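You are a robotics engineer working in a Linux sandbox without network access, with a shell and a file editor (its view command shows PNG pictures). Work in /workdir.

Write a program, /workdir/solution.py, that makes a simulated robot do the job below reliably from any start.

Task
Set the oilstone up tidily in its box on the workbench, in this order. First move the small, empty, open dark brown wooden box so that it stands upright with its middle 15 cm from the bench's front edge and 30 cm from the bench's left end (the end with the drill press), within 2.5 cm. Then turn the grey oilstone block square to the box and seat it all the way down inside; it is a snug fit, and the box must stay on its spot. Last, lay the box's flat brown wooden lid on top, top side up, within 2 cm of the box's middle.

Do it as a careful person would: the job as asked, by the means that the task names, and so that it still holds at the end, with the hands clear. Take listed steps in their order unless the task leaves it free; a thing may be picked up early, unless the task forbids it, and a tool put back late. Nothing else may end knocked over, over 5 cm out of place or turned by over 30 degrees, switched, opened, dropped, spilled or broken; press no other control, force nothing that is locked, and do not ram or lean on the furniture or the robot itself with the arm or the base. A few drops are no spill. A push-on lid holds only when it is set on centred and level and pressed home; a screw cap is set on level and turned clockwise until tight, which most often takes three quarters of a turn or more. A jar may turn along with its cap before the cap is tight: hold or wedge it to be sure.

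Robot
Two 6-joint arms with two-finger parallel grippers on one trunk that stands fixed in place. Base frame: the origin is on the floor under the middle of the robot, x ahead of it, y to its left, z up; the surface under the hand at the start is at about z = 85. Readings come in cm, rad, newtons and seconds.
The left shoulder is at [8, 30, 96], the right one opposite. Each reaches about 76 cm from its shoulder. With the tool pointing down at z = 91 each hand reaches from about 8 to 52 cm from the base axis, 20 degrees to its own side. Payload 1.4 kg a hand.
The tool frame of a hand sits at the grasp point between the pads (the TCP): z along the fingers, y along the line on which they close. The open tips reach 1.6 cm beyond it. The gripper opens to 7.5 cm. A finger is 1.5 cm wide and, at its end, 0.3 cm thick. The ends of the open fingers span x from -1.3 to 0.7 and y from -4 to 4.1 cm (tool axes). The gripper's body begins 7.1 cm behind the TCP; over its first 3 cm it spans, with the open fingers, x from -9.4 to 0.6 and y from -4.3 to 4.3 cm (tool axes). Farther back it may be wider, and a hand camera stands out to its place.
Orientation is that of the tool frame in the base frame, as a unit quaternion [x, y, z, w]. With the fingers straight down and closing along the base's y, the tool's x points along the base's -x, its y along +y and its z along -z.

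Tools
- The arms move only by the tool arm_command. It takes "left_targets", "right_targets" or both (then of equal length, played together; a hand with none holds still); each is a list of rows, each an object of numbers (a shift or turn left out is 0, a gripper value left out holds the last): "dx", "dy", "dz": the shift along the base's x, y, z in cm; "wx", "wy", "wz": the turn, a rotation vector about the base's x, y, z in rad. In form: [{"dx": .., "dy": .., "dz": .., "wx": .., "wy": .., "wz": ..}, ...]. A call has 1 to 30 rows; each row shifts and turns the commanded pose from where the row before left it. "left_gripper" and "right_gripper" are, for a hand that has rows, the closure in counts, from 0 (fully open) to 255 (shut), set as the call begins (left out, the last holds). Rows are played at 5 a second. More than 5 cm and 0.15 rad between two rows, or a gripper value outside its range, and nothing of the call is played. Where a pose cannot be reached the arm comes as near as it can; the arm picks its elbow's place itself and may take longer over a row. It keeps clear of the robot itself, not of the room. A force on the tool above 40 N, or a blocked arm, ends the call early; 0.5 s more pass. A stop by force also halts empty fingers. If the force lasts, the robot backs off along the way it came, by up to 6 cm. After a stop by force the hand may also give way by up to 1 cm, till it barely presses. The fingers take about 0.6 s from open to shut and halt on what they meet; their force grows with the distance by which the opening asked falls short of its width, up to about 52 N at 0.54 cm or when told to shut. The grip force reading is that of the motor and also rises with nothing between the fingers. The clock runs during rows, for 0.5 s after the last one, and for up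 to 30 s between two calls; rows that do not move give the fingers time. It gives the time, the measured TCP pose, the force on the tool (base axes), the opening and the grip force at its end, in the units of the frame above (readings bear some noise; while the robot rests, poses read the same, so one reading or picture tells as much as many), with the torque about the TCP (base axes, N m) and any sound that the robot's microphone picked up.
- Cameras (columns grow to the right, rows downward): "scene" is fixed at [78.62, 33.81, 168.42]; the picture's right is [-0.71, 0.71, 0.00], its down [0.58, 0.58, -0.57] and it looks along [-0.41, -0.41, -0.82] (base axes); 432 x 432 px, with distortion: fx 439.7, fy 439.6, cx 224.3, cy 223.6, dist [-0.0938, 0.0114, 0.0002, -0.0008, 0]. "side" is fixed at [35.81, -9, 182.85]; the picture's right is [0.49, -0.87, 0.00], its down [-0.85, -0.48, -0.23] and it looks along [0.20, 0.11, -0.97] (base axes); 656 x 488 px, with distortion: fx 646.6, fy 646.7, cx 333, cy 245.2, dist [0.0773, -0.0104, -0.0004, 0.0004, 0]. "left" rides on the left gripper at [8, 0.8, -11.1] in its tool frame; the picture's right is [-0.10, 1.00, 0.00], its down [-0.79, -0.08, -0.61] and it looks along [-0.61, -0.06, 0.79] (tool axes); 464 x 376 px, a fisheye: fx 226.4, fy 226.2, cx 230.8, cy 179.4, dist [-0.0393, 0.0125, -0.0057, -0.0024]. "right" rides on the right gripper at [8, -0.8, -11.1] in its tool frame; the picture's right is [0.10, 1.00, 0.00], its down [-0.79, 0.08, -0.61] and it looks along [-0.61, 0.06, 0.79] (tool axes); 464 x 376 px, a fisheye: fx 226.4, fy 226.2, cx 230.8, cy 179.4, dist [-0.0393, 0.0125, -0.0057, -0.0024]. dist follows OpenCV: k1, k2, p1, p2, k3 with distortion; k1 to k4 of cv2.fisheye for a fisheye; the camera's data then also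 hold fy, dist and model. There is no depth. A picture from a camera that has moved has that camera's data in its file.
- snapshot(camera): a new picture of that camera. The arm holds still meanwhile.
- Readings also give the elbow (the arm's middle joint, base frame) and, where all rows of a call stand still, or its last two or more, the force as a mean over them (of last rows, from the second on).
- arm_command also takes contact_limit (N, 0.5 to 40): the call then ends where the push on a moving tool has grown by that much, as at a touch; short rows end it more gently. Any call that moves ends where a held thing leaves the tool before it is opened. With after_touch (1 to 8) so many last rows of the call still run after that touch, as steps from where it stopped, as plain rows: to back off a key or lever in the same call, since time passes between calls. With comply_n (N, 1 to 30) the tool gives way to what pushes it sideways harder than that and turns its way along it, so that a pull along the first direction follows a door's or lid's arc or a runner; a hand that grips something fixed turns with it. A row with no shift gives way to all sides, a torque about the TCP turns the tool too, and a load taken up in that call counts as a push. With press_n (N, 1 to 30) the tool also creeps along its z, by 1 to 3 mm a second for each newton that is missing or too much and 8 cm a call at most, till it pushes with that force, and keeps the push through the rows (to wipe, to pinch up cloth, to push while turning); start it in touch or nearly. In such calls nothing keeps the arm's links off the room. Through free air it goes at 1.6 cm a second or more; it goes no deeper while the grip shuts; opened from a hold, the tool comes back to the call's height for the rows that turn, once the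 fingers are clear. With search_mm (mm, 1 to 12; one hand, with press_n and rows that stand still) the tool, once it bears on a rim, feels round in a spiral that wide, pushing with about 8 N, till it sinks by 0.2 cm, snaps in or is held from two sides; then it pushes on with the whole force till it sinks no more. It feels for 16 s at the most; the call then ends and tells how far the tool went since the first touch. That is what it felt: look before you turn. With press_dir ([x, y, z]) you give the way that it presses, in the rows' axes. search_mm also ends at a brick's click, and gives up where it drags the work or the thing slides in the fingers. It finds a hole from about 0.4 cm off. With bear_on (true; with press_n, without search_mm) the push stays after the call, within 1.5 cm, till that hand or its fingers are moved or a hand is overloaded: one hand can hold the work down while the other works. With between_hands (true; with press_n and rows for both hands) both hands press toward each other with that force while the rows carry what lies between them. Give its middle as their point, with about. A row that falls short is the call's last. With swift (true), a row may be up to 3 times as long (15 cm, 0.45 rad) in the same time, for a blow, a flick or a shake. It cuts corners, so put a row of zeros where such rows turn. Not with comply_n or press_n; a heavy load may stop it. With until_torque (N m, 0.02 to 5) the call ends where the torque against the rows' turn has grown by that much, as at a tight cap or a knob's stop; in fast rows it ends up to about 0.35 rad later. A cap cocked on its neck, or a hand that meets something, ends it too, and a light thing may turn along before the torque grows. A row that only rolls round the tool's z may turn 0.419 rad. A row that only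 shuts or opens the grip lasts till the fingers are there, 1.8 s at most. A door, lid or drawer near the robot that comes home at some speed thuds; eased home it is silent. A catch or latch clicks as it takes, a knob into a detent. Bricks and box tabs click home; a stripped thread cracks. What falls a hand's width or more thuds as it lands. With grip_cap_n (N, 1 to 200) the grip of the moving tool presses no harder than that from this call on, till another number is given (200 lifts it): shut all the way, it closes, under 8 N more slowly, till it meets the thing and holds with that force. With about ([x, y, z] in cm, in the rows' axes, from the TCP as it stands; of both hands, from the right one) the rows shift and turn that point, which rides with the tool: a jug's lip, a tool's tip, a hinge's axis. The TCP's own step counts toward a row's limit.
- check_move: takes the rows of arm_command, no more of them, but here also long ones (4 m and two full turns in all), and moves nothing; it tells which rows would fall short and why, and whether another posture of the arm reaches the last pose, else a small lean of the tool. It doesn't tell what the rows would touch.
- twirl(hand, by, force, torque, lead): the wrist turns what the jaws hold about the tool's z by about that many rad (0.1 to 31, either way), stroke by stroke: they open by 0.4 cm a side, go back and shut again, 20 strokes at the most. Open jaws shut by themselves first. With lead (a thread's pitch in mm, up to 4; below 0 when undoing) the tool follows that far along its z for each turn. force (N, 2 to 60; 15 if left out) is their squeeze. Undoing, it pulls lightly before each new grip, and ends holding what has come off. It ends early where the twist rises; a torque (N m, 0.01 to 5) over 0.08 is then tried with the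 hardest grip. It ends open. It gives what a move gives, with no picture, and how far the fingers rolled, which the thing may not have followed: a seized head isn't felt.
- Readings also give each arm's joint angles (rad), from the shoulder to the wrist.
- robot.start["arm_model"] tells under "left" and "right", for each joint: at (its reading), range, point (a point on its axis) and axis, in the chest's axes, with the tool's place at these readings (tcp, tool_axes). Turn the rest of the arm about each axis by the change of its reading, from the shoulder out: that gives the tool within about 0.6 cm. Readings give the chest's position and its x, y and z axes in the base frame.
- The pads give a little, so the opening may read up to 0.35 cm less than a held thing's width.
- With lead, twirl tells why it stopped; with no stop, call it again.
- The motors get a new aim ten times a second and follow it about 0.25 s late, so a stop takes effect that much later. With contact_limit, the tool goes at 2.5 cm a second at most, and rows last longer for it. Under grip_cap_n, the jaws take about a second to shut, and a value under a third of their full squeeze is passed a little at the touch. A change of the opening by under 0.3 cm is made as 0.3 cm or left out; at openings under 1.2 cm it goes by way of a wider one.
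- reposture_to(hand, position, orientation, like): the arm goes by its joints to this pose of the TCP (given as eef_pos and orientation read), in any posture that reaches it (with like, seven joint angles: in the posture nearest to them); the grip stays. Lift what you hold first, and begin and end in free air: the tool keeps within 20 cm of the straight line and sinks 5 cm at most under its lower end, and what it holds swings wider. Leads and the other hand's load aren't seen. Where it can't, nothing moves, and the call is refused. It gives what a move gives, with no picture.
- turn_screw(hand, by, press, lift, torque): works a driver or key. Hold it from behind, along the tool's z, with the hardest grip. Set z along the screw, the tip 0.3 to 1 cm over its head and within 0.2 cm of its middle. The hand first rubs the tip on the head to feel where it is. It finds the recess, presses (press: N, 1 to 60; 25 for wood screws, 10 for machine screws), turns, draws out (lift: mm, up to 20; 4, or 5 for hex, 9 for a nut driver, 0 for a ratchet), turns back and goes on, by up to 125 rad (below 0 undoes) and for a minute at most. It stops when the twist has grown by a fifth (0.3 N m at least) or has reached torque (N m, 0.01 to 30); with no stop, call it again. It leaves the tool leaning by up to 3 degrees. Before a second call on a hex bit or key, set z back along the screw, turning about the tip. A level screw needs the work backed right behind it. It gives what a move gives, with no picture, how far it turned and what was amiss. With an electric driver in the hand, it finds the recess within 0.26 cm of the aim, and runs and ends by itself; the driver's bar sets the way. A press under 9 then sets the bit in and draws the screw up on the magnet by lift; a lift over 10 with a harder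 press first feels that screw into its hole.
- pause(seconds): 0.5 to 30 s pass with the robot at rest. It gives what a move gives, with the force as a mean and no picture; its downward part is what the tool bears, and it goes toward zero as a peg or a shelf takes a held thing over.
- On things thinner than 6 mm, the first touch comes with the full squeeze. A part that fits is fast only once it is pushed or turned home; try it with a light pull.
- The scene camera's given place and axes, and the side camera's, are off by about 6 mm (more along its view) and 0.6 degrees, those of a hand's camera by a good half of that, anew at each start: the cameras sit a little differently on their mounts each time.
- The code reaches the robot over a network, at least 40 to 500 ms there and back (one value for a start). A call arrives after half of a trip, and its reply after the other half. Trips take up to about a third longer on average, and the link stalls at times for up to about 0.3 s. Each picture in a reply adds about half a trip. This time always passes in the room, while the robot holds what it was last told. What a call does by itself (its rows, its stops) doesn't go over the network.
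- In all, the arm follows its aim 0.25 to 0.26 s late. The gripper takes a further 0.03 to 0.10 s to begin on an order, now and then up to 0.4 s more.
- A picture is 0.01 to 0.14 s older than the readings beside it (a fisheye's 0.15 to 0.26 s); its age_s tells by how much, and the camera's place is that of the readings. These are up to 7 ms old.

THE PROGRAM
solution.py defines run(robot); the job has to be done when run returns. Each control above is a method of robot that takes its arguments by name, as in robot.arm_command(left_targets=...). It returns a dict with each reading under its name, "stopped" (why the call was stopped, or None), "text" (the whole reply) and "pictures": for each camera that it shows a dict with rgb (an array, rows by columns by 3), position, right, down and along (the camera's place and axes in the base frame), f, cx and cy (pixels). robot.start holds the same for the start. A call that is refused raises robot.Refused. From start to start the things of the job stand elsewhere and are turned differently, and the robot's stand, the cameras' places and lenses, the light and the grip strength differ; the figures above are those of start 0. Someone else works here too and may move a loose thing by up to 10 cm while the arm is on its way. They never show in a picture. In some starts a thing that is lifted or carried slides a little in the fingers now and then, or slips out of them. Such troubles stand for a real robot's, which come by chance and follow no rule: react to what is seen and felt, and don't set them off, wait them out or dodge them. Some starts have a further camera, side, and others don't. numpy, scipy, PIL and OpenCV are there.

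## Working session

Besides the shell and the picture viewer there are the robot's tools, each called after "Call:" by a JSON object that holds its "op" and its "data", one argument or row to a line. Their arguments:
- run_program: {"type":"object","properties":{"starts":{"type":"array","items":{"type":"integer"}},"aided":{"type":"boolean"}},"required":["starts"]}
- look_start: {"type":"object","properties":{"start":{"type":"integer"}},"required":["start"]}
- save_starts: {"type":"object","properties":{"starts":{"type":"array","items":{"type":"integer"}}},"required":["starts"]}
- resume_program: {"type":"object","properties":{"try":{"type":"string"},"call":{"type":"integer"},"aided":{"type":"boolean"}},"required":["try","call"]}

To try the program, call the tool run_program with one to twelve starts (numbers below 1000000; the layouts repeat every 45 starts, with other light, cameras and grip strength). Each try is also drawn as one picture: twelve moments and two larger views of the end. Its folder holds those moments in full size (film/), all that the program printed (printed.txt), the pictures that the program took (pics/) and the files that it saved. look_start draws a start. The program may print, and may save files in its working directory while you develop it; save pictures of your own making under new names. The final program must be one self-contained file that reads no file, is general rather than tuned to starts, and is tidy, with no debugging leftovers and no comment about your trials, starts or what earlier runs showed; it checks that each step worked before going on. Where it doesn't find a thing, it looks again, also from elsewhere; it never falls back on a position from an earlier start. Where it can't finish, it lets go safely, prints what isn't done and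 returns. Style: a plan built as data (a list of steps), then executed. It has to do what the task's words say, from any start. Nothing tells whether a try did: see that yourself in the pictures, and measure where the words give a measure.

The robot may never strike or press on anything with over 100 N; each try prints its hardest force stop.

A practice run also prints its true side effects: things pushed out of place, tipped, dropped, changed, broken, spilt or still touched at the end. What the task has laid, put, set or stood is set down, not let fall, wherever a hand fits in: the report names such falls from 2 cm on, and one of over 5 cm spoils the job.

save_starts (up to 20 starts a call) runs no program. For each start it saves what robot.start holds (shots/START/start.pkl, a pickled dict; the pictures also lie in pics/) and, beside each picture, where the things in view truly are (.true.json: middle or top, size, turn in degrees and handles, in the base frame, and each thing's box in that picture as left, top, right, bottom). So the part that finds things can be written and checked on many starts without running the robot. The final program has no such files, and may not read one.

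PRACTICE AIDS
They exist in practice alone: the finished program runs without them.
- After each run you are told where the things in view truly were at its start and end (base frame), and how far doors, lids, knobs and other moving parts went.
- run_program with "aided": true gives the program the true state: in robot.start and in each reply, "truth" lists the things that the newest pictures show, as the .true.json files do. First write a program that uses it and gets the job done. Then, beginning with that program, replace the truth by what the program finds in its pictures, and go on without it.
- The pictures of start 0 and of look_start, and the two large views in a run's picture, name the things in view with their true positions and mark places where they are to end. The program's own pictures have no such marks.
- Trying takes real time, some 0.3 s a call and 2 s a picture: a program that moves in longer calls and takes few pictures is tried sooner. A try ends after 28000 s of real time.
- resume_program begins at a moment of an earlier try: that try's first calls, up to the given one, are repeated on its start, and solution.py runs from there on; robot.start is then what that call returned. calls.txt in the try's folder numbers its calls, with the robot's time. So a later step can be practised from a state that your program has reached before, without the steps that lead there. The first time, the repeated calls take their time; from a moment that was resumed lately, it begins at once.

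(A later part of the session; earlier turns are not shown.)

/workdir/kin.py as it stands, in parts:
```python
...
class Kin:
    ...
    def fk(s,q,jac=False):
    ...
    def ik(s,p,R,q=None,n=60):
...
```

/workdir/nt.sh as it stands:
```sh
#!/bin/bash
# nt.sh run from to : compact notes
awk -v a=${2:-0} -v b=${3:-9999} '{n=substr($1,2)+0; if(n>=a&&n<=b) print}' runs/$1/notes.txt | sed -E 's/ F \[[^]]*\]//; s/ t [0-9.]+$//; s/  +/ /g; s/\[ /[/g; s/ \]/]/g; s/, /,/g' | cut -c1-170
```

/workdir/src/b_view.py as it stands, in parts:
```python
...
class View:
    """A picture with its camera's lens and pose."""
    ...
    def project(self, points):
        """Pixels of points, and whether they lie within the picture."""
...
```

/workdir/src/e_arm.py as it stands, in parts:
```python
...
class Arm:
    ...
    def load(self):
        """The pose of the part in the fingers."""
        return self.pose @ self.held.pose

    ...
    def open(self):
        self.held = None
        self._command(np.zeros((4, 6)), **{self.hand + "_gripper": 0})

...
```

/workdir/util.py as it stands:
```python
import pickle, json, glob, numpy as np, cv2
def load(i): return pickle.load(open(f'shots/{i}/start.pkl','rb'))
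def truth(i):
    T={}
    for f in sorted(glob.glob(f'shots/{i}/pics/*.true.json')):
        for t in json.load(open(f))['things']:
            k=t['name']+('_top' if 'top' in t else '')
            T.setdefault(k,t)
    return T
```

```bash
cd /workdir && cat t9.py; ./nt.sh 007_start1 168 180; echo; ./nt.sh 007_start5 96 108; python3 -c "
import pickle
L=pickle.load(open('runs/007_start4/log.pkl','rb'))['log']
n=0
for i,(a,k,r) in enumerate(L):
    if r.get('stopped'): print(i, r['text'][:900]); break
"; for s in 1 3; do grep -n -B7 -m1 'left the fingers' runs/007_start$s/notes.txt | cut -c1-200; done
```

```text
import sys,pickle,numpy as np
from kin import *
np.set_printoptions(precision=0,suppress=True,linewidth=200,formatter={'float':lambda x:f'{x:4.0f}'})
def series(run,h):
    L=pickle.load(open(run+'/log.pkl','rb'))['log']; s=L[0][2]
    k=Kin(s['arm_model'][h],np.array(s['chest position']))
    p=np.array(s[h+'_eef_pos']); R=Rot.from_quat(s[h+'_orientation']).as_matrix(); qa=k.ik(p,R)[0]; q=np.array(s[h+'_joint angles'])[IDX]
    for i,(n,kw,r) in enumerate(L):
        if n!='arm_command' or h+'_targets' not in kw: continue
        for j,row in enumerate(kw[h+'_targets']):
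            p=p+[row.get(c,0) for c in('dx','dy','dz')]; R=Rot.from_rotvec([row.get(c,0) for c in('wx','wy','wz')]).as_matrix()@R
            if j==0: q1=k.ik(p,R,qa,n=300)[0]
        if r['stopped']: p=np.array(r[h+'_eef_pos']); R=Rot.from_quat(r[h+'_orientation']).as_matrix()
        qa2=k.ik(p,R,qa,n=300)[0]; q2=np.array(r[h+'_joint angles'])[IDX]
        yield i,q1-qa,qa2-q1,q2-q,qa2-q2,r
        qa,q=qa2,q2
if __name__=='__main__':
    for i,tu,dc,dq,lag,r in series(sys.argv[1],sys.argv[2]):
        if int(sys.argv[3])<=i<=int(sys.argv[4]): print(f'{i:3d} take',tu[1:4]*1e3,'dcmd',dc[1:4]*1e3,'dq',dq[1:4]*1e3,'lag',lag[1:4]*1e3, r[sys.argv[2]+'_contact_force'])
[168] snap left box:[60.4,12.5,86.3],-18,t0 stone:[60.3,12.5,86.8],162,t0 lid:[50.9,-5.2,88.4],-46,t0
[168] LOAD lid sc 0.80 n 20 d [-0.36 0.02 0.14] rot [0.2 -0.9 0.1] at [51.33 -5.02 87.89] y130.7 l0.2
[169] cmd l [3.42 5.08 0.45] [-0.3 -0.2 15.8] -> [54.23,-0.19,90.3] op 6.37 
[170] cmd l [3.47 4.99 0.88] [-0.5 -0.5 16.] -> [57.67,4.67,92.27] op 6.37 
[171] snap left box:[60.4,12.5,86.3],-18,t0 stone:[60.3,12.5,86.8],162,t0 lid:[57.8,4.6,90.6],-14,t2
[171] LOAD lid sc 0.77 n 20 d [0. 0. 0.] rot [0. 0. 0.] at [58.3 5.21 89.91] y162.5 l1.1
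[171] SIGHT left filled sc 0.79 n 47 d [0.69 0.68 -0.09] rot [1. -0.2 -3.5] off [-0.47 0.1 -0.11] slant [-1.4 1.4 -0.]
[172] cmd l [0. 0. 0.] [0. 0. 0.] -> [57.68,4.67,92.28] op 6.37 
[172] miss [-0.05 0. -0.] [0.1 0.1 -0.1]
[173] cmd l [2.93 7.87 -0.73] [1.6 0.9 -3.7] -> [60.59,12.42,92.43] op 6.37 
[174] cmd l [0.02 0.12 -0.88] [0.5 1. -0.2] -> [60.72,12.48,92.07] op 6.37 
[175] cmd l [-0.11 0.06 -0.52] [0.2 0.8 0.1] -> [60.75,12.45,91.87] op 6.37 
[176] cmd l [-0.14 0.09 -0.32] [0.2 0.4 0.3] -> [60.42,12.74,90.42] op 6.37 
[176] SETBACK the left hand does not get where it should
[177] cmd l [0. 0. -0.45] [0. 0. 0.] -> [60.58,12.69,90.45] op 6.37 
[178] cmd l [-0.08 0.03 -0.45] [0. 0. 0.] -> [60.65,12.75,90.39] op 6.37 
[179] cmd l [0. 0. 0.87] [0. 0. 0.] -> [60.43,12.82,90.55] op 6.37 
[180] cmd l [0. 0. 0.] [0. 0. 0.] 0 -> [60.44,12.83,90.63] op 7.48 

[96] snap right box:[55.4,13.3,86.3],-38,t0 stone:[55.4,13.2,86.8],-38,t0 lid:[49.9,17.5,89.8],144,t2
[96] LOAD lid sc 0.71 n 20 d [0. 0. 0.] rot [0. 0. 0.] at [49.82 18.12 89.66] y142.3 l0.6
[96] SIGHT right filled sc 0.57 n 43 d [-0.68 0.23 0.23] rot [0.6 1.9 -1.] off [0.34 0.24 -0.12] slant [-2.2 -2.1 -0.]
[97] cmd r [0. 0. 0.19] [-0. 0. -0.] -> [49.6,17.15,90.84] op 5.97 
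[97] miss [-0.01 0.06 0.29] [0.1 -0.1 -0.1]
[98] cmd r [5.39 -4.4 0.3] [0.7 2.4 -1.2] -> [54.98,12.74,91.17] op 5.97 
[98] miss [0.01 0.01 -0.03] [0. 0.2 0.1]
[99] snap right box:[55.4,13.3,86.3],-38,t0 stone:[55.4,13.2,86.8],-38,t0 lid:[55.0,13.3,90.1],143,t1
[99] LOAD lid sc 0.70 n 20 d [0. 0. 0.] rot [0. 0. 0.] at [55.64 13.49 89.49] y141.0 l0.1
[99] SIGHT right filled sc 0.65 n 40 d [0.08 -0.26 -0.08] rot [-1.7 1. -0.5] off [0.14 0.31 -0.06] slant [-0.5 -3.1 -0.1]
[100] cmd r [0.24 -0.08 -1.05] [-1.7 1.2 -0.3] -> [55.39,12.59,90.16] op 5.97 
[101] cmd r [-0.21 0.09 0.02] [0.2 -0. 0.2] -> [55.08,12.79,89.62] op 5.97 
[102] cmd r [0.1 -0.11 0.56] [0.1 -0.4 -0.3] -> [55.0,12.64,89.76] op 5.97 
[103] cmd r [0.18 0.04 0.42] [0.3 -0.5 -0.1] -> [55.32,12.79,91.31] op 5.97 
[103] SETBACK the right hand does not get where it should
[104] cmd r [0. 0. -0.45] [0. 0. 0.] -> [55.54,12.92,91.32] op 5.97 
[105] cmd r [-0.11 -0.07 -0.45] [0. 0. 0.] -> [55.3,12.8,90.23] op 5.97 
[106] cmd r [0.01 -0.01 -0.45] [0. 0. 0.] -> [55.37,12.77,89.83] op 5.97 
[107] cmd r [-0.02 0.01 -0.45] [0. 0. 0.] -> [55.44,12.89,89.85] op 5.97 
[108] cmd r [-0.06 -0.05 -0.45] [0. 0. 0.] -> [55.51,12.95,89.86] op 5.97 
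30-[19]   cmd r [0.25 0.   1.09] [ 0.3 -1.4  0.1]  -> [67.57, -10.53, 91.66] F [7.2, 1.6, -0.7] op 5.91  t 30.8
31-[19]    miss [-0.14  0.   -0.41] [-0.3  0.3 -0.2]
32-[20]   snap right box:[67.7, -9.8, 89.4],-46,t0 stone:[49.0, 30.7, 86.3],-150,t0 lid:[57.1, -24.4, 85.5],-58,t0
33-[20] LOAD box sc 0.70 n 38 d [ 0.17  0.03 -0.06] rot [-0.   1.5 -0.3] at [67.95 -9.84 88.23] y136.3 l1.0
34-[21]   cmd r [-5.46  3.55 -0.14] [  0.6   0.6 -15.4]  -> [61.92, -7.12, 91.3] F [6.6, 1.5, -0.6] op 5.91  t 33.0
35-[22]   cmd r [-5.34  3.75  0.17] [  1.1  -0.  -15.4]  -> [56.71, -3.26, 91.65] F [5.2, 2.3, -1.5] op 5.91  t 35.0
36-[23]   cmd r [-5.54  3.47 -0.33] [  1.4   0.8 -15.1]  -> [53.73, -1.47, 91.5] F [-1.2, -1.0, -0.8] op 0.0 stopped in row 4 (right hand): the held thing left the tool; the commanded pose is now the 
37:[23] SETBACK the box has left the fingers
26-[15]   cmd l [-0.4  0.3  2.8] [-0. -0.  0.]  -> [60.23, -6.92, 89.55] F [0.2, -0.1, -2.6] op 5.94  t 26.6
27-[16]   cmd l [ 0.29 -0.25  1.12] [-0.7 -1.1 -0. ]  -> [60.6, -7.26, 91.45] F [-3.0, 1.9, -1.3] op 5.94  t 28.1
28-[17]   cmd l [-0.08  0.09 -0.78] [0.4 0.6 0.1]  -> [60.63, -7.25, 90.58] F [-6.2, 4.7, -0.3] op 5.94  t 29.3
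29-[17]    miss [-0.11  0.08  0.09] [ 0.1  0.1 -0.2]
30-[18]   snap left box:[60.8, -7.2, 89.1],51,t0 stone:[48.8, 13.3, 86.3],22,t0 lid:[60.5, -30.4, 85.5],111,t0
31-[18] LOAD box sc 0.60 n 38 d [ 0.02  0.02 -0.16] rot [0.4 0.4 0.1] at [60.67 -6.97 87.82] y53.1 l0.5
32-[19]   cmd l [-0.36  6.81 -0.01] [ 0.1 -0.1  2.3]  -> [60.36, -0.56, 90.59] F [0.9, -0.6, -0.5] op 0.0 stopped in row 7 (left hand): the held thing left the tool; the commanded pose is now the meas
33:[19] SETBACK the box has left the fingers
```

View /workdir/start0/pics/000_scene.png

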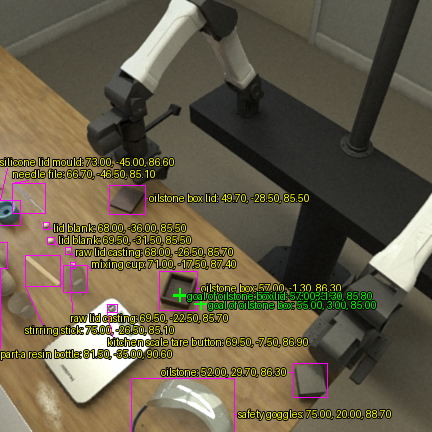

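```bash
cd /workdir && grep -m3 -n -B3 -A3 -i 'SETBACK' runs/007_start4/notes.txt | cut -c1-330; python3 -c "
import pickle
L=pickle.load(open('runs/007_start4/log.pkl','rb'))['log']
n=0
for i,(a,k,r) in enumerate(L):
    if 'joint 4' in r.get('text',''): print(i, r['text'][:1200]); print(r.keys()); break
L=pickle.load(open('runs/007_start3/log.pkl','rb'))['log']
print(L[19][2]['text'])
"; python3 t9.py runs/007_start1 left 169 180;  python3 t9.py runs/007_start5 right 97 108
```

```text
56-[38] PICK stone left cost 9.2 tilt 50 twist 70 slack 2.7 -> twist 17 slack 2.8 [60.87  7.03 88.39] y-40.0 l11.3
57-[39]   cmd l [36.33 -3.74 -4.69] [ 31.2 -42.8  67.9]  -> [60.17, 29.14, 97.24] F [-12.5, 5.5, -5.4] op 7.51  t 67.4
58-[40]   cmd l [-2.23  0.08 -1.33] [ 2.7  8.4 -0.1]  -> [61.25, 28.91, 96.81] F [-12.2, 6.9, -6.0] op 7.51  t 68.5
59:[40] SETBACK the left hand does not get where it should
60-[41]   cmd l [-40.25   4.1    3.19] [-23.   49.7 -72.4]  -> [17.44, 33.76, 100.15] F [2.8, -1.9, 2.6] op 7.51  t 72.7
61-[42]   cmd l [ 3.56 -0.75 -0.15] [-6.7 -0.   7.5]  -> [21.01, 32.86, 99.43] F [-2.5, -1.1, -3.3] op 7.51  t 74.2
62-[42]    miss [-0.01  0.15  0.57] [ 0.5 -1.7  0.2]
--
66-[44] PICK stone left cost 9.1 tilt 50 twist 69 slack 2.7 -> twist 17 slack 2.8 [60.87  7.04 88.39] y-40.0 l11.3
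67-[45]   cmd l [36.91 -3.63 -3.52] [ 33.  -44.2  67.8]  -> [60.58, 29.14, 96.92] F [-9.6, 5.0, -3.2] op 7.51  t 80.8
68-[46]   cmd l [-2.66  0.09 -1.01] [2.  8.1 0.3]  -> [60.35, 29.09, 94.76] F [-9.0, 6.6, -6.7] op 7.51  t 82.0
69:[46] SETBACK the left hand does not get where it should
70-[47]   cmd l [-0.11 -0.35  2.24] [0. 0. 0.]  -> [60.69, 28.98, 96.08] F [6.9, 1.4, -2.4] op 7.51  t 83.2
71-[48]   cmd l [-39.69   4.03   3.92] [-25.4  48.5 -70.4]  -> [17.51, 34.08, 101.26] F [2.3, -2.3, 3.4] op 7.51  t 87.3
72-[49]   cmd l [ 3.49 -1.07 -1.26] [-5.8  0.3  7. ]  -> [20.54, 32.79, 99.44] F [-1.7, -1.8, -2.0] op 7.51  t 88.8
--
77-[51] PICK stone left cost 9.0 tilt 50 twist 69 slack 2.8 -> twist 17 slack 2.8 [60.88  7.03 88.39] y-40.0 l11.3
78-[52]   cmd l [37.38 -3.57 -3.53] [ 33.1 -44.5  67.4]  -> [59.96, 29.05, 96.78] F [-9.4, 6.0, -4.2] op 7.51  t 95.5
79-[53]   cmd l [-2.04  0.17 -0.87] [1.9 6.3 0.7]  -> [59.81, 29.03, 94.28] F [-5.8, 5.1, -6.0] op 7.51  t 96.7
80:[53] SETBACK the left hand does not get where it should
81-[54]   cmd l [-0.16 -0.49  2.72] [0. 0. 0.]  -> [60.28, 28.77, 95.55] F [-2.6, 3.4, -5.6] op 7.51  t 97.8
82-[55]   cmd l [-39.28   4.24   4.45] [-26.1  47.5 -69.4]  -> [17.14, 34.05, 101.25] F [0.6, -1.4, -1.1] op 7.51  t 101.9
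83-[56]   cmd l [ 3.86 -1.04 -1.25] [-6.  -0.8  7. ]  -> [21.01, 32.82, 100.11] F [-1.7, -0.7, -1.8] op 7.51  t 103.4
40 clock: 68.5
left_eef_pos: [61.25, 28.91, 96.81]
left_orientation: [-0.568, 0.702, 0.18, 0.39]
left_contact_force: [-12.2, 6.9, -6.0]
left_ft_torque: [-0.31, -1.2, -0.02]
left_opening: 7.51
left_gripper_force: 0.2
left_joint angles: [0.194, 1.016, 0.0, 0.485, 1.33, 2.419, 1.414]
left_elbow: [30.02, 25.3, 109.92]
left hand out of reach, approached as far as the arm can: row 2 (row 2: joint 4 at its end (1 is at the shoulder); short by 1.1 cm and 0.087 rad)
right_eef_pos: [20.95, -33.33, 100.12]
right_orientation: [0.001, 1.0, 0.0, 0.006]
right_contact_force: [1.0, 1.2, 0.1]
right_ft_torque: [-0.02, -0.04, -0.02]
right_opening: 7.51
right_gripper_force: 0.1
right_joint angles: [-0.173, -0.297, 0.0, 1.99, 1.436, 1.569, -0.171]
right_elbow: [0.4, -29.01, 121.21]
left joints allow a turn about the tool's z of: [0.0, -0.524]
chest position: [-0.0, 0.01, 96.02]
chest axes: [[1.0, 0.0, 0.0], [0.0, 1.0, 0.0], [0.0, 0.0, 1.0]]
dict_keys(['stopped', 'text', 'clock', 'left_eef_pos', 'left_orientation', 'left_contact_force', 'left_ft_torque', 'left_opening', 'left_gripper_force', 'left_joint angles', 'left_elbow', 'left hand out of reach, approached as far as the arm can', 'right_eef_pos', 'right_orientation', 'right_contact_force', 'right_ft_torque', 'right_opening', 'right_gripper_force', 'right_joint angles', 'right_elbow', "left joints allow a turn about the tool's z of", 'chest position', 'chest axes', 'truth', 'pictures'])
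clock: 32.3
left_eef_pos: [60.36, -0.56, 90.59]
left_orientation: [0.265, 0.868, -0.13, 0.401]
left_contact_force: [0.9, -0.6, -0.5]
left_ft_torque: [0.03, 0.04, -0.02]
left_opening: 0.0
left_gripper_force: 35.8
left_joint angles: [0.492, 0.859, 0.0, 1.103, 0.314, 1.48, -0.059]
left_elbow: [25.4, 19.6, 113.28]
right_eef_pos: [21.23, -33.11, 100.15]
right_orientation: [0.002, 1.0, -0.001, 0.008]
right_contact_force: [-0.3, -0.2, -0.7]
right_ft_torque: [-0.02, 0.0, 0.02]
right_opening: 7.5
right_gripper_force: 0.1
right_joint angles: [-0.159, -0.291, 0.0, 1.984, 1.433, 1.571, -0.155]
right_elbow: [0.51, -29.09, 121.29]
left joints allow a turn about the tool's z of: [1.92, -2.094]
chest position: [-0.0, -0.0, 96.0]
chest axes: [[1.0, 0.0, 0.0], [0.0, 1.0, 0.0], [0.0, 0.0, 1.0]]
stopped in row 7 (left hand): the held thing left the tool; the commanded pose is now the measured one
169 take [  -1   23  -18] dcmd [ -20   21  -13] dq [ -17   30  -18] lag [ -22   -2   -2] [-2.2, 0.3, -1.8]
170 take [  -0   -0    4] dcmd [  31  -87   55] dq [   5  -77   47] lag [   4  -11   10] [-6.9, 4.0, -2.7]
172 take [   0    0    0] dcmd [   0    0    0] dq [   0    0    0] lag [   4  -11   10] [-6.3, 1.9, -0.8]
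173 take [ -31   21  -18] dcmd [   5   12   -1] dq [ -16   23  -12] lag [  -6   -1    3] [-4.0, 0.8, -1.2]
174 take [   0    0    0] dcmd [  22  -12   10] dq [   9   -6    0] lag [   7   -7   13] [-5.4, -0.4, -0.7]
175 take [   1   -1    0] dcmd [  12   -6   10] dq [  14  -17   12] lag [   5    2   11] [-0.4, 0.6, 1.4]
176 take [   1   21  -18] dcmd [   0   10   -3] dq [  12   23   -5] lag [  -6   10   -5] [-6.3, 1.9, -1.2]
177 take [   0    0    0] dcmd [   1   16  -17] dq [   0    0  -10] lag [  -5   26  -12] [0.2, -0.5, 1.4]
178 take [ -31   -1    1] dcmd [  -4   25  -21] dq [  -9   22  -23] lag [ -31   28   -9] [9.1, -3.0, 1.9]
179 take [   0    0    0] dcmd [  -1  -33   34] dq [   0  -10   21] lag [ -32    5    4] [-0.4, 0.5, -3.1]
180 take [   0    0    0] dcmd [   0    0    0] dq [  -2    0    0] lag [ -30    5    4] [0.0, -0.3, -2.7]
 97 take [   0    0    0] dcmd [  -1   -6    7] dq [   1    0    3] lag [  12  -17   13] [-3.3, -4.4, -0.4]
 98 take [   1   -0    0] dcmd [ 103 -218  147] dq [  91 -194  133] lag [  25  -41   27] [-6.5, -4.2, -1.4]
100 take [   0   -0    0] dcmd [  68 -111   78] dq [  74 -124   87] lag [  19  -28   19] [0.9, -0.9, 0.0]
101 take [ -23   17  -15] dcmd [ -14   28  -16] dq [  -4   26  -19] lag [ -14   -9    6] [6.1, 4.9, -0.6]
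102 take [  -0    1   14] dcmd [  -8   -3    6] dq [ -10   11    2] lag [ -13  -23   24] [3.2, 2.6, -1.3]
103 take [   2  -20    1] dcmd [   1  -13    3] dq [   0  -46   22] lag [ -10  -10    6] [-5.4, -2.6, -2.4]
104 take [   0    4  -16] dcmd [  -4   25  -21] dq [ -11   26  -33] lag [  -2   -8    2] [5.7, 3.4, 0.8]
105 take [   0    0    0] dcmd [ -14   45  -31] dq [  -2   42  -24] lag [ -14   -5   -5] [5.1, 4.8, 0.9]
106 take [   0    0    0] dcmd [  -1   19  -18] dq [  -5   27  -27] lag [ -10  -12    4] [-1.9, -1.4, -1.4]
107 take [   0    0    0] dcmd [  -2   21  -20] dq [  -5   15  -19] lag [  -7   -6    3] [7.1, 5.4, 1.1]
108 take [   0    0    0] dcmd [  -6   29  -23] dq [  -7   19  -24] lag [  -6    4    4] [6.7, 5.5, 2.3]
```

```bash
cd /workdir && cat > t10.py <<'EOF'
# offline: how well can the joint lag after a call be predicted?
import sys,pickle,glob,numpy as np
from kin import *
np.set_printoptions(precision=2,suppress=True,linewidth=200)
import os
def series(run,h):
    L=pickle.load(open(run+'/log.pkl','rb'))['log']; s=L[0][2]
    k=Kin(s['arm_model'][h],np.array(s['chest position']))
    p=np.array(s[h+'_eef_pos']); R=Rot.from_quat(s[h+'_orientation']).as_matrix(); q=k.ik(p,R,n=300)[0]; qa=q.copy()
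    out=[]; contact=False
    for i,(n,kw,r) in enumerate(L):
        if n!='arm_command' or h+'_targets' not in kw: continue
        rows=kw[h+'_targets']; tot=np.zeros(3)
        for j,row in enumerate(rows):
            d=np.array([row.get(c,0) for c in('dx','dy','dz')])
            p=p+d; R=Rot.from_rotvec([row.get(c,0) for c in('wx','wy','wz')]).as_matrix()@R
            if j==0: q1=k.ik(p,R,qa,n=300)[0]
            else: tot+=d
        if r['stopped']: p=np.array(r[h+'_eef_pos']); R=Rot.from_quat(r[h+'_orientation']).as_matrix()
        qa2,e=k.ik(p,R,qa,n=300); q2=k.ik(np.array(r[h+'_eef_pos']),Rot.from_quat(r[h+'_orientation']).as_matrix(),qa2,n=300)[0]
        low=abs(tot[2]+0.45)<1e-6 or (abs(tot[0])+abs(tot[1])<1e-9 and tot[2]>0.7)
        out.append(dict(i=i,take=q1-qa,cmd=qa2-q1,dq=q2-q,lag0=qa-q,lag=qa2-q2,J=k.fk(q2,True)[2],len=np.linalg.norm(tot),bad=bool(r['stopped']) or e>0.05 or low, x=r[h+'_eef_pos'][0], op=r[h+'_opening']))
        qa,q=qa2,q2
    return out
if __name__=='__main__':
    S={(r,h):series(r,h) for r in sorted(glob.glob('runs/00[567]*')) for h in ('left','right')}
    pickle.dump(S,open('v/lags.pkl','wb'))
EOF
export OMP_NUM_THREADS=1; time python3 t10.py; cat > t11.py <<'EOF'
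import pickle,numpy as np
np.set_printoptions(precision=2,suppress=True,linewidth=200)
S=pickle.load(open('v/lags.pkl','rb'))
P=np.array([0.003, 0.012, 0.007, 0.006, 0.004, 0.003])
def ev(gc,gw,P=P,glong=None):
    E1=[];E2=[]
    for (r,h),ser in S.items():
        if '007' not in r: continue
        c=np.zeros(6); w=P.copy()
        for d in ser:
            s=np.sign(d['dq']); moved=np.abs(d['dq'])>0.003
            if d['bad']: continue
            pred=c+np.sign(d['cmd'])*w
            act=np.abs(d['cmd'])>0.004
            if 0.05<d['len']<5 and d['x']>40:
                E1.append(d['J'][:3]@(d['dq']-d['cmd']))
                # a stuck joint: actual lag would be whatever; use observed
                E2.append(d['J'][:3]@np.where(act&moved,pred-d['lag'],d['dq']-d['cmd']))
            inn=np.where(moved,d['lag']-(c+s*w),0)
            g=gc if d['len']<5 or glong is None else glong
            c=c+g*inn; w=np.clip(w+gw*s*inn,0.2*P,2.5*P)
    return np.array(E1),np.array(E2)
E1,_=ev(.5,.2); print(len(E1),'now',np.sqrt((E1**2).mean(0)),np.percentile(np.linalg.norm(E1,axis=1),[50,90,97]))
for gc in (.2,.4,.6,.8):
  for gw in (0,.1,.2,.35):
    _,E=ev(gc,gw); print(gc,gw,np.sqrt((E**2).mean(0)),np.percentile(np.linalg.norm(E,axis=1),[50,90,97]))
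for (r,h),ser in S.items():
    if '007' not in r: continue
    o=[]
    for j in range(6):
        a=[d['lag'][j] for d in ser if not d['bad'] and d['dq'][j]>0.004 and d['x']>40]; b=[d['lag'][j] for d in ser if not d['bad'] and d['dq'][j]<-0.004 and d['x']>40]
        o.append(f'{np.mean(a)*1e3:4.0f}~{np.std(a)*1e3:2.0f}/{np.mean(b)*1e3:4.0f}~{np.std(b)*1e3:2.0f}' if a and b else ' '*15)
    print(r[-6:],h[0],' | '.join(o))
EOF
python3 t11.py
```

```text
247 now [0.17 0.11 0.37] [0.23 0.73 1.13]
0.2 0 [0.16 0.1  0.36] [0.22 0.67 0.95]
0.2 0.1 [0.17 0.11 0.38] [0.24 0.7  1.14]
0.2 0.2 [0.17 0.11 0.39] [0.24 0.68 1.13]
0.2 0.35 [0.18 0.12 0.4 ] [0.24 0.74 1.15]
0.4 0 [0.15 0.09 0.34] [0.21 0.62 0.88]
0.4 0.1 [0.16 0.1  0.36] [0.23 0.66 1.09]
0.4 0.2 [0.16 0.1  0.38] [0.23 0.67 1.1 ]
0.4 0.35 [0.17 0.11 0.39] [0.24 0.64 1.12]
0.6 0 [0.15 0.09 0.34] [0.22 0.64 0.93]
0.6 0.1 [0.16 0.1  0.37] [0.24 0.65 1.11]
0.6 0.2 [0.17 0.1  0.39] [0.24 0.69 1.12]
0.6 0.35 [0.18 0.11 0.41] [0.24 0.74 1.17]
0.8 0 [0.15 0.1  0.35] [0.23 0.65 1.01]
0.8 0.1 [0.17 0.1  0.39] [0.24 0.67 1.09]
0.8 0.2 [0.18 0.11 0.41] [0.24 0.74 1.19]
0.8 0.35 [0.2  0.12 0.45] [0.26 0.86 1.31]
start0 l    4~ 1/  -4~ 1 |    8~ 4/ -18~ 4 |   -4~ 8/ -20~ 8 |   -1~ 9/ -14~ 9 |    4~ 3/  -8~ 4 |    7~ 3/  -2~ 3
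start0 r   -1~ 2/  -6~ 2 |    7~ 3/ -21~ 6 |   12~ 6/  -4~ 8 |    3~ 6/  -8~ 6 |    2~ 1/  -4~ 3 |    2~ 5/  -3~ 3
start1 l    9~ 2/   1~ 2 |    0~ 6/ -25~ 8 |   10~ 9/  -6~ 9 |    7~ 6/  -2~12 |    4~ 5/  -8~ 5 |    1~ 4/  -7~ 4
start1 r    2~ 2/  -6~ 3 |   12~ 5/ -16~ 6 |    2~ 7/  -4~ 8 |    1~ 5/  -6~ 6 |    4~ 4/  -6~ 3 |    2~ 3/  -8~ 2
start2 l    3~ 1/  -5~ 1 |    9~ 5/ -20~ 5 |    4~ 5/ -15~10 |  -11~11/ -21~10 |    1~ 2/ -11~ 2 |    7~ 2/  -1~ 2
start2 r    3~ 2/  -4~ 1 |   16~ 4/ -12~ 6 |   -4~10/ -14~10 |    4~ 6/  -3~10 |    7~ 2/  -5~ 3 |    6~ 3/  -6~ 3
start3 l    5~ 3/  -1~ 1 |   11~ 8/ -21~ 6 |   14~ 6/  -2~10 |   -5~12/ -16~11 |    5~ 4/  -7~ 4 |    4~ 5/  -3~ 4
start3 r    2~ 1/  -1~ 0 |    6~ 2/ -20~ 4 |    7~ 3/  -9~ 7 |   13~ 6/  -3~ 6 |    5~ 2/  -3~ 3 |    1~ 3/ -11~ 0
start4 l    5~ 1/  -0~ 0 |   21~ 4/  -6~ 5 |   -5~ 6/ -23~ 8 |   10~ 8/   2~13 |    2~ 4/  -4~ 2 |    4~ 3/  -3~ 3
start4 r                 |                 |                 |                 |                 |                
start5 l    3~ 1/  -4~ 2 |   10~ 6/ -22~ 8 |    1~11/ -15~ 6 |   -3~ 9/ -16~10 |   -0~ 3/  -8~ 4 |    5~ 1/  -5~ 3
start5 r   -1~ 2/  -7~ 2 |   12~ 5/ -14~ 6 |   -4~ 8/ -15~11 |   13~ 9/  -6~ 7 |    1~ 4/  -9~ 4 |   -1~ 2/  -8~ 4
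real	0m8.338s
user	0m8.071s
sys	0m0.194s
```

```bash
cd /workdir && cat > t12.py <<'EOF'
import pickle,numpy as np
np.set_printoptions(precision=3,suppress=True,linewidth=200)
S=pickle.load(open('v/lags.pkl','rb'))
for j in range(6):
    X=[];Y=[]
    for n,((r,h),ser) in enumerate(S.items()):
        for d in ser:
            if d['bad'] or d['x']<40 or abs(d['dq'][j])<0.004: continue
            rows=max(1,min(28,np.ceil(d['len'])))
            oh=np.zeros(len(S)); oh[n]=1
            s=np.sign(d['dq'][j])
            X.append(np.r_[s,np.clip(d['cmd'][j],-.3,.3),np.clip(d['cmd'][j]/rows,-.1,.1),d['take'][j],(d['op']<5.5)*1.,d['J'][2,j]/50,np.sign(d['dq'][1:4])*(np.arange(1,4)!=j),oh]); Y.append(d['lag'][j])
    X=np.array(X);Y=np.array(Y); b=np.linalg.lstsq(X,Y,rcond=1e-6)[0]
    X0=X[:,[0]+list(range(9,X.shape[1]))]; b0=np.linalg.lstsq(X0,Y,rcond=1e-6)[0]
    print(j,len(Y),'sd0 %.1f sd %.1f'%(np.std(Y-X0@b0)*1e3,np.std(Y-X@b)*1e3),b[:9])
EOF
python3 t12.py; python3 - <<'EOF'
import pickle,numpy as np
np.set_printoptions(precision=2,suppress=True,linewidth=200)
# settling between a move's reading and the next snapshot's camera pose
import glob
from scipy.spatial.transform import Rotation as Rot
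D=[]
for run in glob.glob('/workdir/runs/007*'):
    L=pickle.load(open(run+'/log.pkl','rb'))['log']; s=L[0][2]
    for i in range(1,len(L)-1):
        n,k,r=L[i]; n2,k2,r2=L[i+1]
        if n=='arm_command' and n2=='snapshot' and k2['camera']+'_targets' in k:
            h=k2['camera']; R0=Rot.from_quat(s[h+'_orientation']).as_matrix(); m=R0.T@(np.array(s['pictures'][h]['position'])-s[h+'_eef_pos'])
            R=Rot.from_quat(r[h+'_orientation']).as_matrix(); D.append(np.array(r2['pictures'][h]['position'])-(r[h+'_eef_pos']+R@m))
D=np.array(D); print(len(D),D.std(0),np.percentile(np.linalg.norm(D,axis=1),[50,90,99]))
EOF
```

```text
0 301 sd0 2.0 sd 1.9 [ 0.003 -0.002  0.017  0.004  0.001 -0.     0.     0.    -0.   ]
1 418 sd0 5.8 sd 5.1 [ 0.013 -0.003  0.066 -0.008 -0.007  0.    -0.    -0.    -0.   ]
2 464 sd0 9.3 sd 8.6 [ 0.004  0.012  0.069  0.005 -0.009  0.001  0.     0.    -0.   ]
3 482 sd0 9.2 sd 7.1 [ 0.003 -0.007  0.129  0.035 -0.015  0.008 -0.     0.     0.   ]
4 324 sd0 3.8 sd 3.6 [ 0.005 -0.     0.022 -0.034 -0.002  0.    -0.    -0.001 -0.001]
5 322 sd0 3.5 sd 3.3 [ 0.004 -0.005  0.058 -0.068  0.002  0.046  0.     0.     0.   ]
151 [0.05 0.03 0.03] [0.06 0.1  0.16]
```

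```bash
cd /workdir && cat > t11.py <<'EOF'
import pickle,numpy as np
np.set_printoptions(precision=2,suppress=True,linewidth=200)
S=pickle.load(open('v/lags.pkl','rb'))
def ev(gc,P,onesided,maxlen=99):
    E2=[]
    for (r,h),ser in S.items():
        if '007' not in r: continue
        c=np.zeros(6); w=P.copy()
        for d in ser:
            s=np.sign(d['dq']); moved=np.abs(d['dq'])>0.003
            if d['bad']: continue
            sc=np.sign(d['cmd']); pred=c+sc*w
            if onesided: pred=d['lag0']+sc*np.maximum(sc*(pred-d['lag0']),0)
            act=np.abs(d['cmd'])>0.004
            if 0.05<d['len']<5 and d['x']>40:
                E2.append(d['J'][:3]@np.where(act&moved,pred-d['lag'],d['dq']-d['cmd']))
            if d['len']<maxlen: c=c+gc*np.where(moved,d['lag']-(c+s*w),0)
    return np.array(E2)
for P in ([3,12,7,6,4,3],[3,13,4,3,5,4],[3,11,3,3,4,3],[3,13,5,5,5,4]):
  for gc in (.3,.5,.7):
    for one in (0,1):
      E=ev(gc,np.array(P)*1e-3,one); print(P,gc,one,np.sqrt((E**2).mean(0)),np.percentile(np.linalg.norm(E,axis=1),[50,90,97]))
EOF
python3 t11.py; cat t8.py t7.py
```

```text
[3, 12, 7, 6, 4, 3] 0.3 0 [0.15 0.1  0.35] [0.21 0.6  0.9 ]
[3, 12, 7, 6, 4, 3] 0.3 1 [0.15 0.09 0.33] [0.23 0.58 0.9 ]
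[3, 12, 7, 6, 4, 3] 0.5 0 [0.15 0.09 0.34] [0.21 0.65 0.88]
[3, 12, 7, 6, 4, 3] 0.5 1 [0.15 0.09 0.33] [0.22 0.61 0.89]
[3, 12, 7, 6, 4, 3] 0.7 0 [0.15 0.1  0.34] [0.22 0.65 1.  ]
[3, 12, 7, 6, 4, 3] 0.7 1 [0.15 0.1  0.34] [0.23 0.64 0.88]
[3, 13, 4, 3, 5, 4] 0.3 0 [0.16 0.1  0.33] [0.23 0.61 0.9 ]
[3, 13, 4, 3, 5, 4] 0.3 1 [0.15 0.09 0.32] [0.23 0.58 0.87]
[3, 13, 4, 3, 5, 4] 0.5 0 [0.15 0.09 0.33] [0.22 0.61 0.88]
[3, 13, 4, 3, 5, 4] 0.5 1 [0.15 0.09 0.32] [0.23 0.59 0.86]
[3, 13, 4, 3, 5, 4] 0.7 0 [0.15 0.09 0.33] [0.22 0.58 0.94]
[3, 13, 4, 3, 5, 4] 0.7 1 [0.15 0.1  0.32] [0.23 0.58 0.85]
[3, 11, 3, 3, 4, 3] 0.3 0 [0.17 0.1  0.37] [0.25 0.61 1.06]
[3, 11, 3, 3, 4, 3] 0.3 1 [0.16 0.1  0.35] [0.24 0.63 1.02]
[3, 11, 3, 3, 4, 3] 0.5 0 [0.16 0.09 0.37] [0.25 0.59 1.06]
[3, 11, 3, 3, 4, 3] 0.5 1 [0.17 0.1  0.35] [0.25 0.63 1.02]
[3, 11, 3, 3, 4, 3] 0.7 0 [0.17 0.1  0.37] [0.26 0.61 1.07]
[3, 11, 3, 3, 4, 3] 0.7 1 [0.17 0.1  0.36] [0.25 0.63 1.06]
[3, 13, 5, 5, 5, 4] 0.3 0 [0.16 0.1  0.33] [0.22 0.63 0.92]
[3, 13, 5, 5, 5, 4] 0.3 1 [0.15 0.09 0.32] [0.23 0.57 0.87]
[3, 13, 5, 5, 5, 4] 0.5 0 [0.15 0.09 0.32] [0.21 0.61 0.89]
[3, 13, 5, 5, 5, 4] 0.5 1 [0.15 0.09 0.32] [0.22 0.58 0.86]
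[3, 13, 5, 5, 5, 4] 0.7 0 [0.15 0.09 0.33] [0.22 0.59 0.94]
[3, 13, 5, 5, 5, 4] 0.7 1 [0.15 0.1  0.32] [0.23 0.59 0.87]
from util import *
exec(''.join(open(f).read() for f in sorted(glob.glob('src/[a-e]_*.py'))))
from kin import *
class Rb: start=load(0)
a=Arm(Rb,'left'); print(a.wrist,a.wrist_link,a.shoulder,a.length,a.mount.p,a.given_mount.p,a.mount_score)
print(np.abs(tool_axes(.3,.5)-toolR(.3,.5)).max(), forward_of(Pose(R=tool_axes(.3,.5))))
k=Kin(Rb.start['arm_model']['left'])
for off in (0,25,45,65):
  for tilt in (0,10,20,30,40,45,50):
    out=[]
    for sl in (0.1,2,4):
        r=max(r for r in np.arange(30,75,.1) if a.slack(Pose((6+r,30,87.8),tool_axes(off*DEG,tilt*DEG)))>sl); out.append(round(r,1))
    q,e=k.ik(np.array([6+out[1],30,87.8]),tool_axes(off*DEG,tilt*DEG),n=300)
    print(off,tilt,out,np.round(q,2),round(e,2))
from util import *
import sys,time
exec(''.join(open(f).read() for f in sorted(glob.glob('src/[a-d]_*.py'))))
np.set_printoptions(precision=1,suppress=True,linewidth=200)
def job(i):
    s=load(i); T=truth(i); line=f'{i:2d}'; b=T['workbench left end_top']['top']; g=np.array([b[0]+2,b[1]-8])
    for cam in ('scene','side'):
        t=time.time(); P=Overhead(View(s['pictures'][cam])); fe=P.front_edge()
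        c=P.corner(*fe) if fe is not None else None
        tb=np.array(T['oilstone box']['centre'][:2]); p0=Pose.flat(*tb,T['oilstone box']['yaw']*DEG); sp=spread_of(2,.15,.5*DEG,10*DEG)
        f=search(P.view,WIRES['box'],[(p0,sp)],2.5)
        if c is None: line+=f' | {cam} front {fe is not None} no corner'.ljust(50); continue
        gg=c+15*fe[1]-30*fe[1][::-1]*(-1,1)
        line+=f' | {cam} abs {gg-g} rel {gg-g-(f.pose.xy-tb)} ang {np.degrees(fe[1][1]):.1f}'.ljust(50)
    return line
if __name__=='__main__':
    import multiprocessing as mp
    cv2.setNumThreads(1)
    with mp.Pool(2) as p:
        for l in p.imap(job,range(30)): print(l)
```

Call:
{"op": "save_starts", "data": {
  "starts": [45,46,47,48,94,95,141,142,908,909,4510,4511,45012,45013,450014,450015,900016,900017,990018,990019]
}}

```text
shots/45: start.pkl, pics/000_scene.true.json, pics/000_right.true.json, pics/000_left.true.json, pics/000_side.true.json
shots/46: start.pkl, pics/000_scene.true.json, pics/000_right.true.json, pics/000_left.true.json, pics/000_side.true.json
shots/47: start.pkl, pics/000_scene.true.json, pics/000_right.true.json, pics/000_left.true.json, pics/000_side.true.json
shots/48: start.pkl, pics/000_scene.true.json, pics/000_right.true.json, pics/000_left.true.json, pics/000_side.true.json
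shots/94: start.pkl, pics/000_scene.true.json, pics/000_right.true.json, pics/000_left.true.json, pics/000_side.true.json
shots/95: start.pkl, pics/000_scene.true.json, pics/000_right.true.json, pics/000_left.true.json, pics/000_side.true.json
shots/141: start.pkl, pics/000_scene.true.json, pics/000_right.true.json, pics/000_left.true.json, pics/000_side.true.json
shots/142: start.pkl, pics/000_scene.true.json, pics/000_right.true.json, pics/000_left.true.json, pics/000_side.true.json
shots/908: start.pkl, pics/000_scene.true.json, pics/000_right.true.json, pics/000_left.true.json, pics/000_side.true.json
shots/909: start.pkl, pics/000_scene.true.json, pics/000_right.true.json, pics/000_left.true.json, pics/000_side.true.json
shots/4510: start.pkl, pics/000_scene.true.json, pics/000_right.true.json, pics/000_left.true.json, pics/000_side.true.json
shots/4511: start.pkl, pics/000_scene.true.json, pics/000_right.true.json, pics/000_left.true.json, pics/000_side.true.json
shots/45012: start.pkl, pics/000_scene.true.json, pics/000_right.true.json, pics/000_left.true.json, pics/000_side.true.json
shots/45013: start.pkl, pics/000_scene.true.json, pics/000_right.true.json, pics/000_left.true.json, pics/000_side.true.json
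shots/450014: start.pkl, pics/000_scene.true.json, pics/000_right.true.json, pics/000_left.true.json, pics/000_side.true.json
shots/450015: start.pkl, pics/000_scene.true.json, pics/000_right.true.json, pics/000_left.true.json, pics/000_side.true.json
shots/900016: start.pkl, pics/000_scene.true.json, pics/000_right.true.json, pics/000_left.true.json, pics/000_side.true.json
shots/900017: start.pkl, pics/000_scene.true.json, pics/000_right.true.json, pics/000_left.true.json, pics/000_side.true.json
shots/990018: start.pkl, pics/000_scene.true.json, pics/000_right.true.json, pics/000_left.true.json, pics/000_side.true.json
shots/990019: start.pkl, pics/000_scene.true.json, pics/000_right.true.json, pics/000_left.true.json, pics/000_side.true.json
```

```bash
cd /workdir && python3 -c "
from util import *
np.set_printoptions(precision=1,suppress=True,linewidth=200)
for i in [0,45,1,46,4,94,8,908,10,4510,16,900016,19,990019]:
    s=load(i);T=truth(i); P=s['pictures']
    print(i,np.array(P['scene']['position']),np.array(P['scene']['along'])*10,P['scene']['f'],P['scene']['rgb'].shape[:2],np.array(P['side']['position']),np.array(P['side']['along'])*10,P['side']['f'],P['side']['rgb'].shape[:2],T['oilstone box']['centre'],T['oilstone box']['yaw'],T['workbench left end_top']['top'],int(P['scene']['rgb'].mean()),int(P['side']['rgb'].mean()),int(P['left']['rgb'].mean()))
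"; python3 - <<'EOF'
import pickle,cv2,numpy as np
ims=[]
for s in (0,1,2,3,4,5):
    L=pickle.load(open(f'/workdir/runs/007_start{s}/log.pkl','rb'))['log']
    a=[l[2]['pictures']['scene']['rgb'] for l in L if l[0]=='snapshot' and l[1]['camera']=='scene'][0]
    ims.append(cv2.resize(a[:,:,::-1],(400,400)))
cv2.imwrite('/workdir/v/a.png',np.vstack([np.hstack(ims[:3]),np.hstack(ims[3:])]))
EOF
```

```text
0 [ 78.6  33.8 168.4] [-4.1 -4.1 -8.2] 439.7 (432, 432) [ 35.8  -9.  182.8] [ 2.   1.1 -9.7] 646.6 (488, 656) [57.0, -1.3, 86.3] -60.0 [53.0, 11.0, 85.0] 95 106 70
45 [ 97.7  14.7 162.5] [-6.5 -1.6 -7.4] 390.8 (432, 432) [ 76.  -10.2 214. ] [-2.4  1.  -9.7] 646.6 (488, 656) [57.0, -1.3, 86.3] -60.0 [53.0, 11.0, 85.0] 90 92 68
1 [ 87.  -36.6 163.4] [-4.9  3.9 -7.7] 410.7 (432, 432) [ 83.9  -0.2 214.9] [-2.6  0.3 -9.7] 646.6 (488, 656) [68.1, -9.7, 86.3] -47.0 [58.0, 21.0, 85.0] 110 100 66
46 [ 99.   11.1 168.2] [-5.8 -1.  -8.1] 401.8 (432, 432) [ 68.8  -3.1 218.5] [-1.4  0.2 -9.9] 646.6 (488, 656) [68.1, -9.7, 86.3] -47.0 [58.0, 21.0, 85.0] 102 91 63
4 [ 87.  -49.5 154.7] [-4.2  6.1 -6.7] 477.9 (432, 432) [ 49.3  34.9 178.1] [ 0.  -3.1 -9.5] 541.0 (488, 656) [62.0, 0.9, 86.3] -60.0 [58.0, 16.0, 85.0] 103 103 74
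94 [ 78.4 -76.4 183.6] [-2.4  6.7 -7. ] 535.5 (432, 432) [ 56.4 -15.6 181.8] [-0.8  2.8 -9.6] 549.8 (488, 656) [62.0, 0.9, 86.3] -60.0 [58.0, 16.0, 85.0] 91 75 61
8 [ 92.9 -57.5 145.2] [-5.4  5.8 -6.1] 435.2 (432, 432) [ 53.2   1.4 185.1] [-1.3 -0.7 -9.9] 569.0 (488, 656) [64.8, -10.9, 86.3] 31.0 [58.0, 11.0, 85.0] 94 93 66
908 [ 97.1 -19.7 166.6] [-5.9  1.8 -7.9] 442.3 (432, 432) [ 44.6   5.9 184.9] [ 0.2 -1.2 -9.9] 434.9 (488, 656) [64.8, -10.9, 86.3] 31.0 [58.0, 11.0, 85.0] 92 98 65
10 [ 84.3 -57.8 143.2] [-4.5  7.1 -5.4] 488.3 (432, 432) [ 45.4 -24.1 180.4] [-0.1  3.9 -9.2] 581.1 (488, 656) [57.0, 8.1, 86.3] -60.0 [53.0, 21.0, 85.0] 86 84 73
4510 [100.6  49.7 148.2] [-6.4 -4.5 -6.2] 500.6 (432, 432) [ 20.7 -12.6 179.3] [ 3.2  2.3 -9.2] 521.4 (488, 656) [57.0, 8.1, 86.3] -60.0 [53.0, 21.0, 85.0] 89 89 66
16 [ 85.5 -54.  147.7] [-4.   6.5 -6.5] 434.8 (432, 432) [ 27.1   9.3 213.3] [ 2.  -0.7 -9.8] 646.6 (488, 656) [61.5, -11.8, 86.3] -178.0 [58.0, 11.0, 85.0] 106 121 82
900016 [ 93.2 -45.9 149.9] [-5.3  5.2 -6.7] 414.6 (432, 432) [ 42.7  10.9 179.9] [ 0.8 -1.2 -9.9] 458.6 (488, 656) [61.5, -11.8, 86.3] -178.0 [58.0, 11.0, 85.0] 105 101 75
19 [ 84.2 -44.1 157. ] [-4.5  5.6 -6.9] 456.6 (432, 432) [ 59.9  27.9 180.7] [-1.3 -2.5 -9.6] 500.5 (488, 656) [61.5, -6.0, 86.3] 134.0 [53.0, 21.0, 85.0] 98 88 56
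990019 [102.2  34.  155.2] [-6.7 -2.8 -6.8] 478.2 (432, 432) [ 68.5   9.2 217.8] [-1.8  0.2 -9.8] 646.6 (488, 656) [61.5, -6.0, 86.3] 134.0 [53.0, 21.0, 85.0] 97 82 57
```

View /workdir/v/a.png

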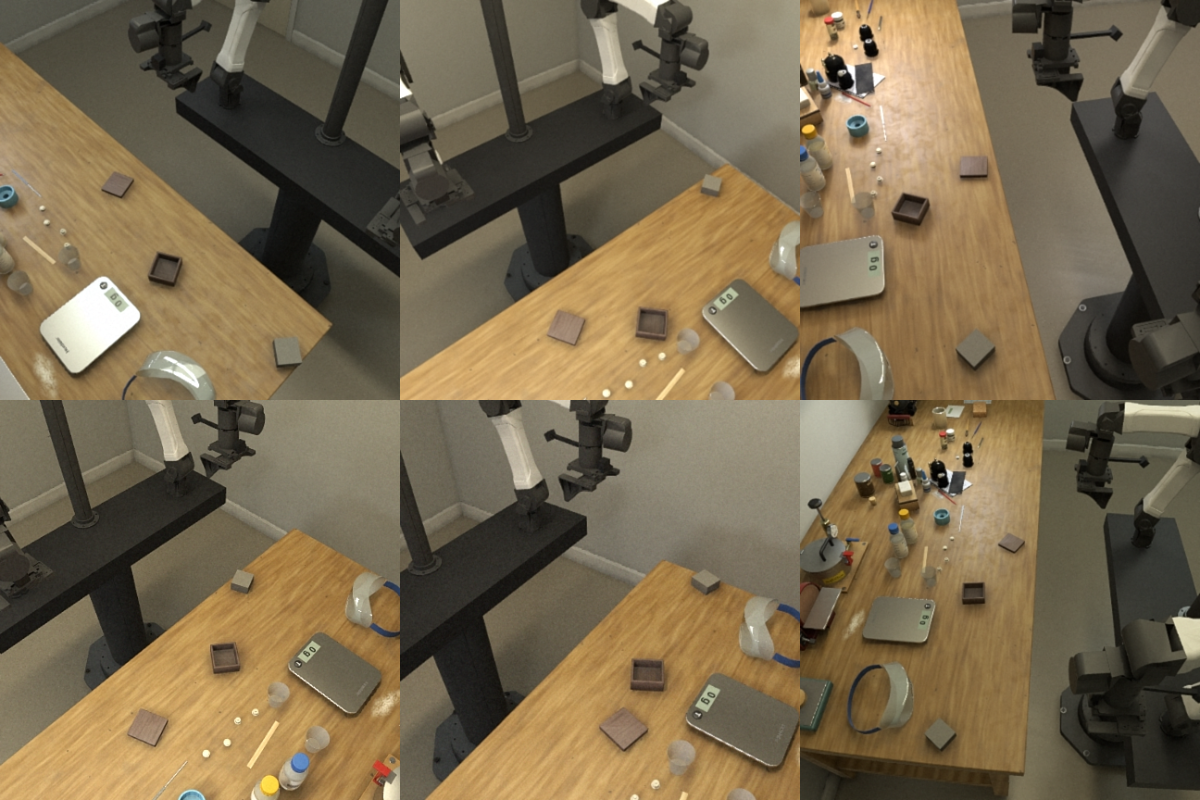

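```bash
cd /workdir && cat > t13.py <<'EOF'
from util import *
import os
exec(''.join(open(f).read() for f in sorted(glob.glob('src/[a-d]_*.py'))))
for i in sorted(map(int,os.listdir('shots'))):
    s=load(i); T=truth(i); b=T['workbench left end_top']['top']; g=np.array([b[0]+2,b[1]-8]); c=g+(-15,30); o=[]
    for cam in ('scene','side'):
        v=View(s['pictures'][cam])
        left=np.array([(c[0]+d,c[1],85) for d in np.arange(1,24)]); front=np.array([(c[0],y,85) for y in np.arange(-25,25)])
        parts=[v.project(np.array(T[k]['centre'])+np.array(list(product((-3,3),(-3,3),(0,)))))[1].all() for k in ('oilstone box','oilstone','oilstone box lid')]
        o.append(f"{(v.project(left)[1]&v.project(left+(0,1,0))[1]).sum():2d} {v.project(front-(1,0,0))[1].sum():2d} {''.join('.' if p else 'X' for p in parts)}")
    print(f'{i:6d}',' | '.join(o),end='   ||' if i%2==0 else '\n')
EOF
python3 t13.py
```

```text
     0 18 50 ... | 23 50 ...   ||     1 23 50 ... | 23 50 ...
     2  0 50 ... | 23 50 ...   ||     3 23 50 ... | 23 50 ...
     4 23 50 ... | 23 50 ...   ||     5 23 50 ... | 23 50 ...
     6  9 50 ... | 23 50 ...   ||     7 23 50 ... | 23 50 ...
     8 23 50 ... | 19 50 ...   ||     9 23 50 ... | 23 50 ...
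    10 23 50 ... | 23 47 ...   ||    11 14 50 ... | 23 50 ...
    12 22 50 ... | 23 50 ...   ||    13 23 50 ... | 23 50 ...
    14 23 50 ... | 23 49 ...   ||    15 23 50 ... | 21 50 ...
    16 23 50 ... | 23 50 ...   ||    17 16 50 ... | 23 50 ...
    18 23 50 ... |  0 50 ...   ||    19 23 50 ... | 21 50 ...
    20 23 50 ... | 23 50 ...   ||    21 23 50 ... | 23 50 ...
    22 17 50 ... |  0 50 ...   ||    23 23 50 ... | 23 50 ...
    24 23 50 ... | 23 50 ...   ||    25 19 50 ... | 23 50 ...
    26 23 50 ... | 23 50 ...   ||    27 23 50 ... | 23 50 ...
    28 23 50 ... | 23 50 ...   ||    29 12 50 ... |  0 50 ...
    45 23 50 ... | 23 50 ...
    46 23 50 ... | 23 50 ...   ||    47 23 50 ... | 16 50 ...
    48 11 50 ... | 14 50 ...   ||    94 23 50 ... | 23 50 ...   ||    95 23 50 ... | 23 50 ...
   141 16 50 ... | 23 50 ...
   142 11 50 ... | 23 50 ...   ||   908 22 50 ... | 23 50 ...   ||   909 23 50 ... | 23 50 ...
  4510 21 50 ... | 23 50 ...   ||  4511 23 50 ... | 23 50 ...
 45012 23 50 ... |  9 50 ...   || 45013 12 50 ... | 23 50 ...
450014 13 50 ... | 23 50 ...   ||450015 23 50 ... | 21 50 ...
900016 23 50 ... | 23 50 ...   ||900017 23 50 ... | 23 50 ...
990018 23 50 ... | 23 50 ...   ||990019 23 50 ... | 23 50 ...
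```

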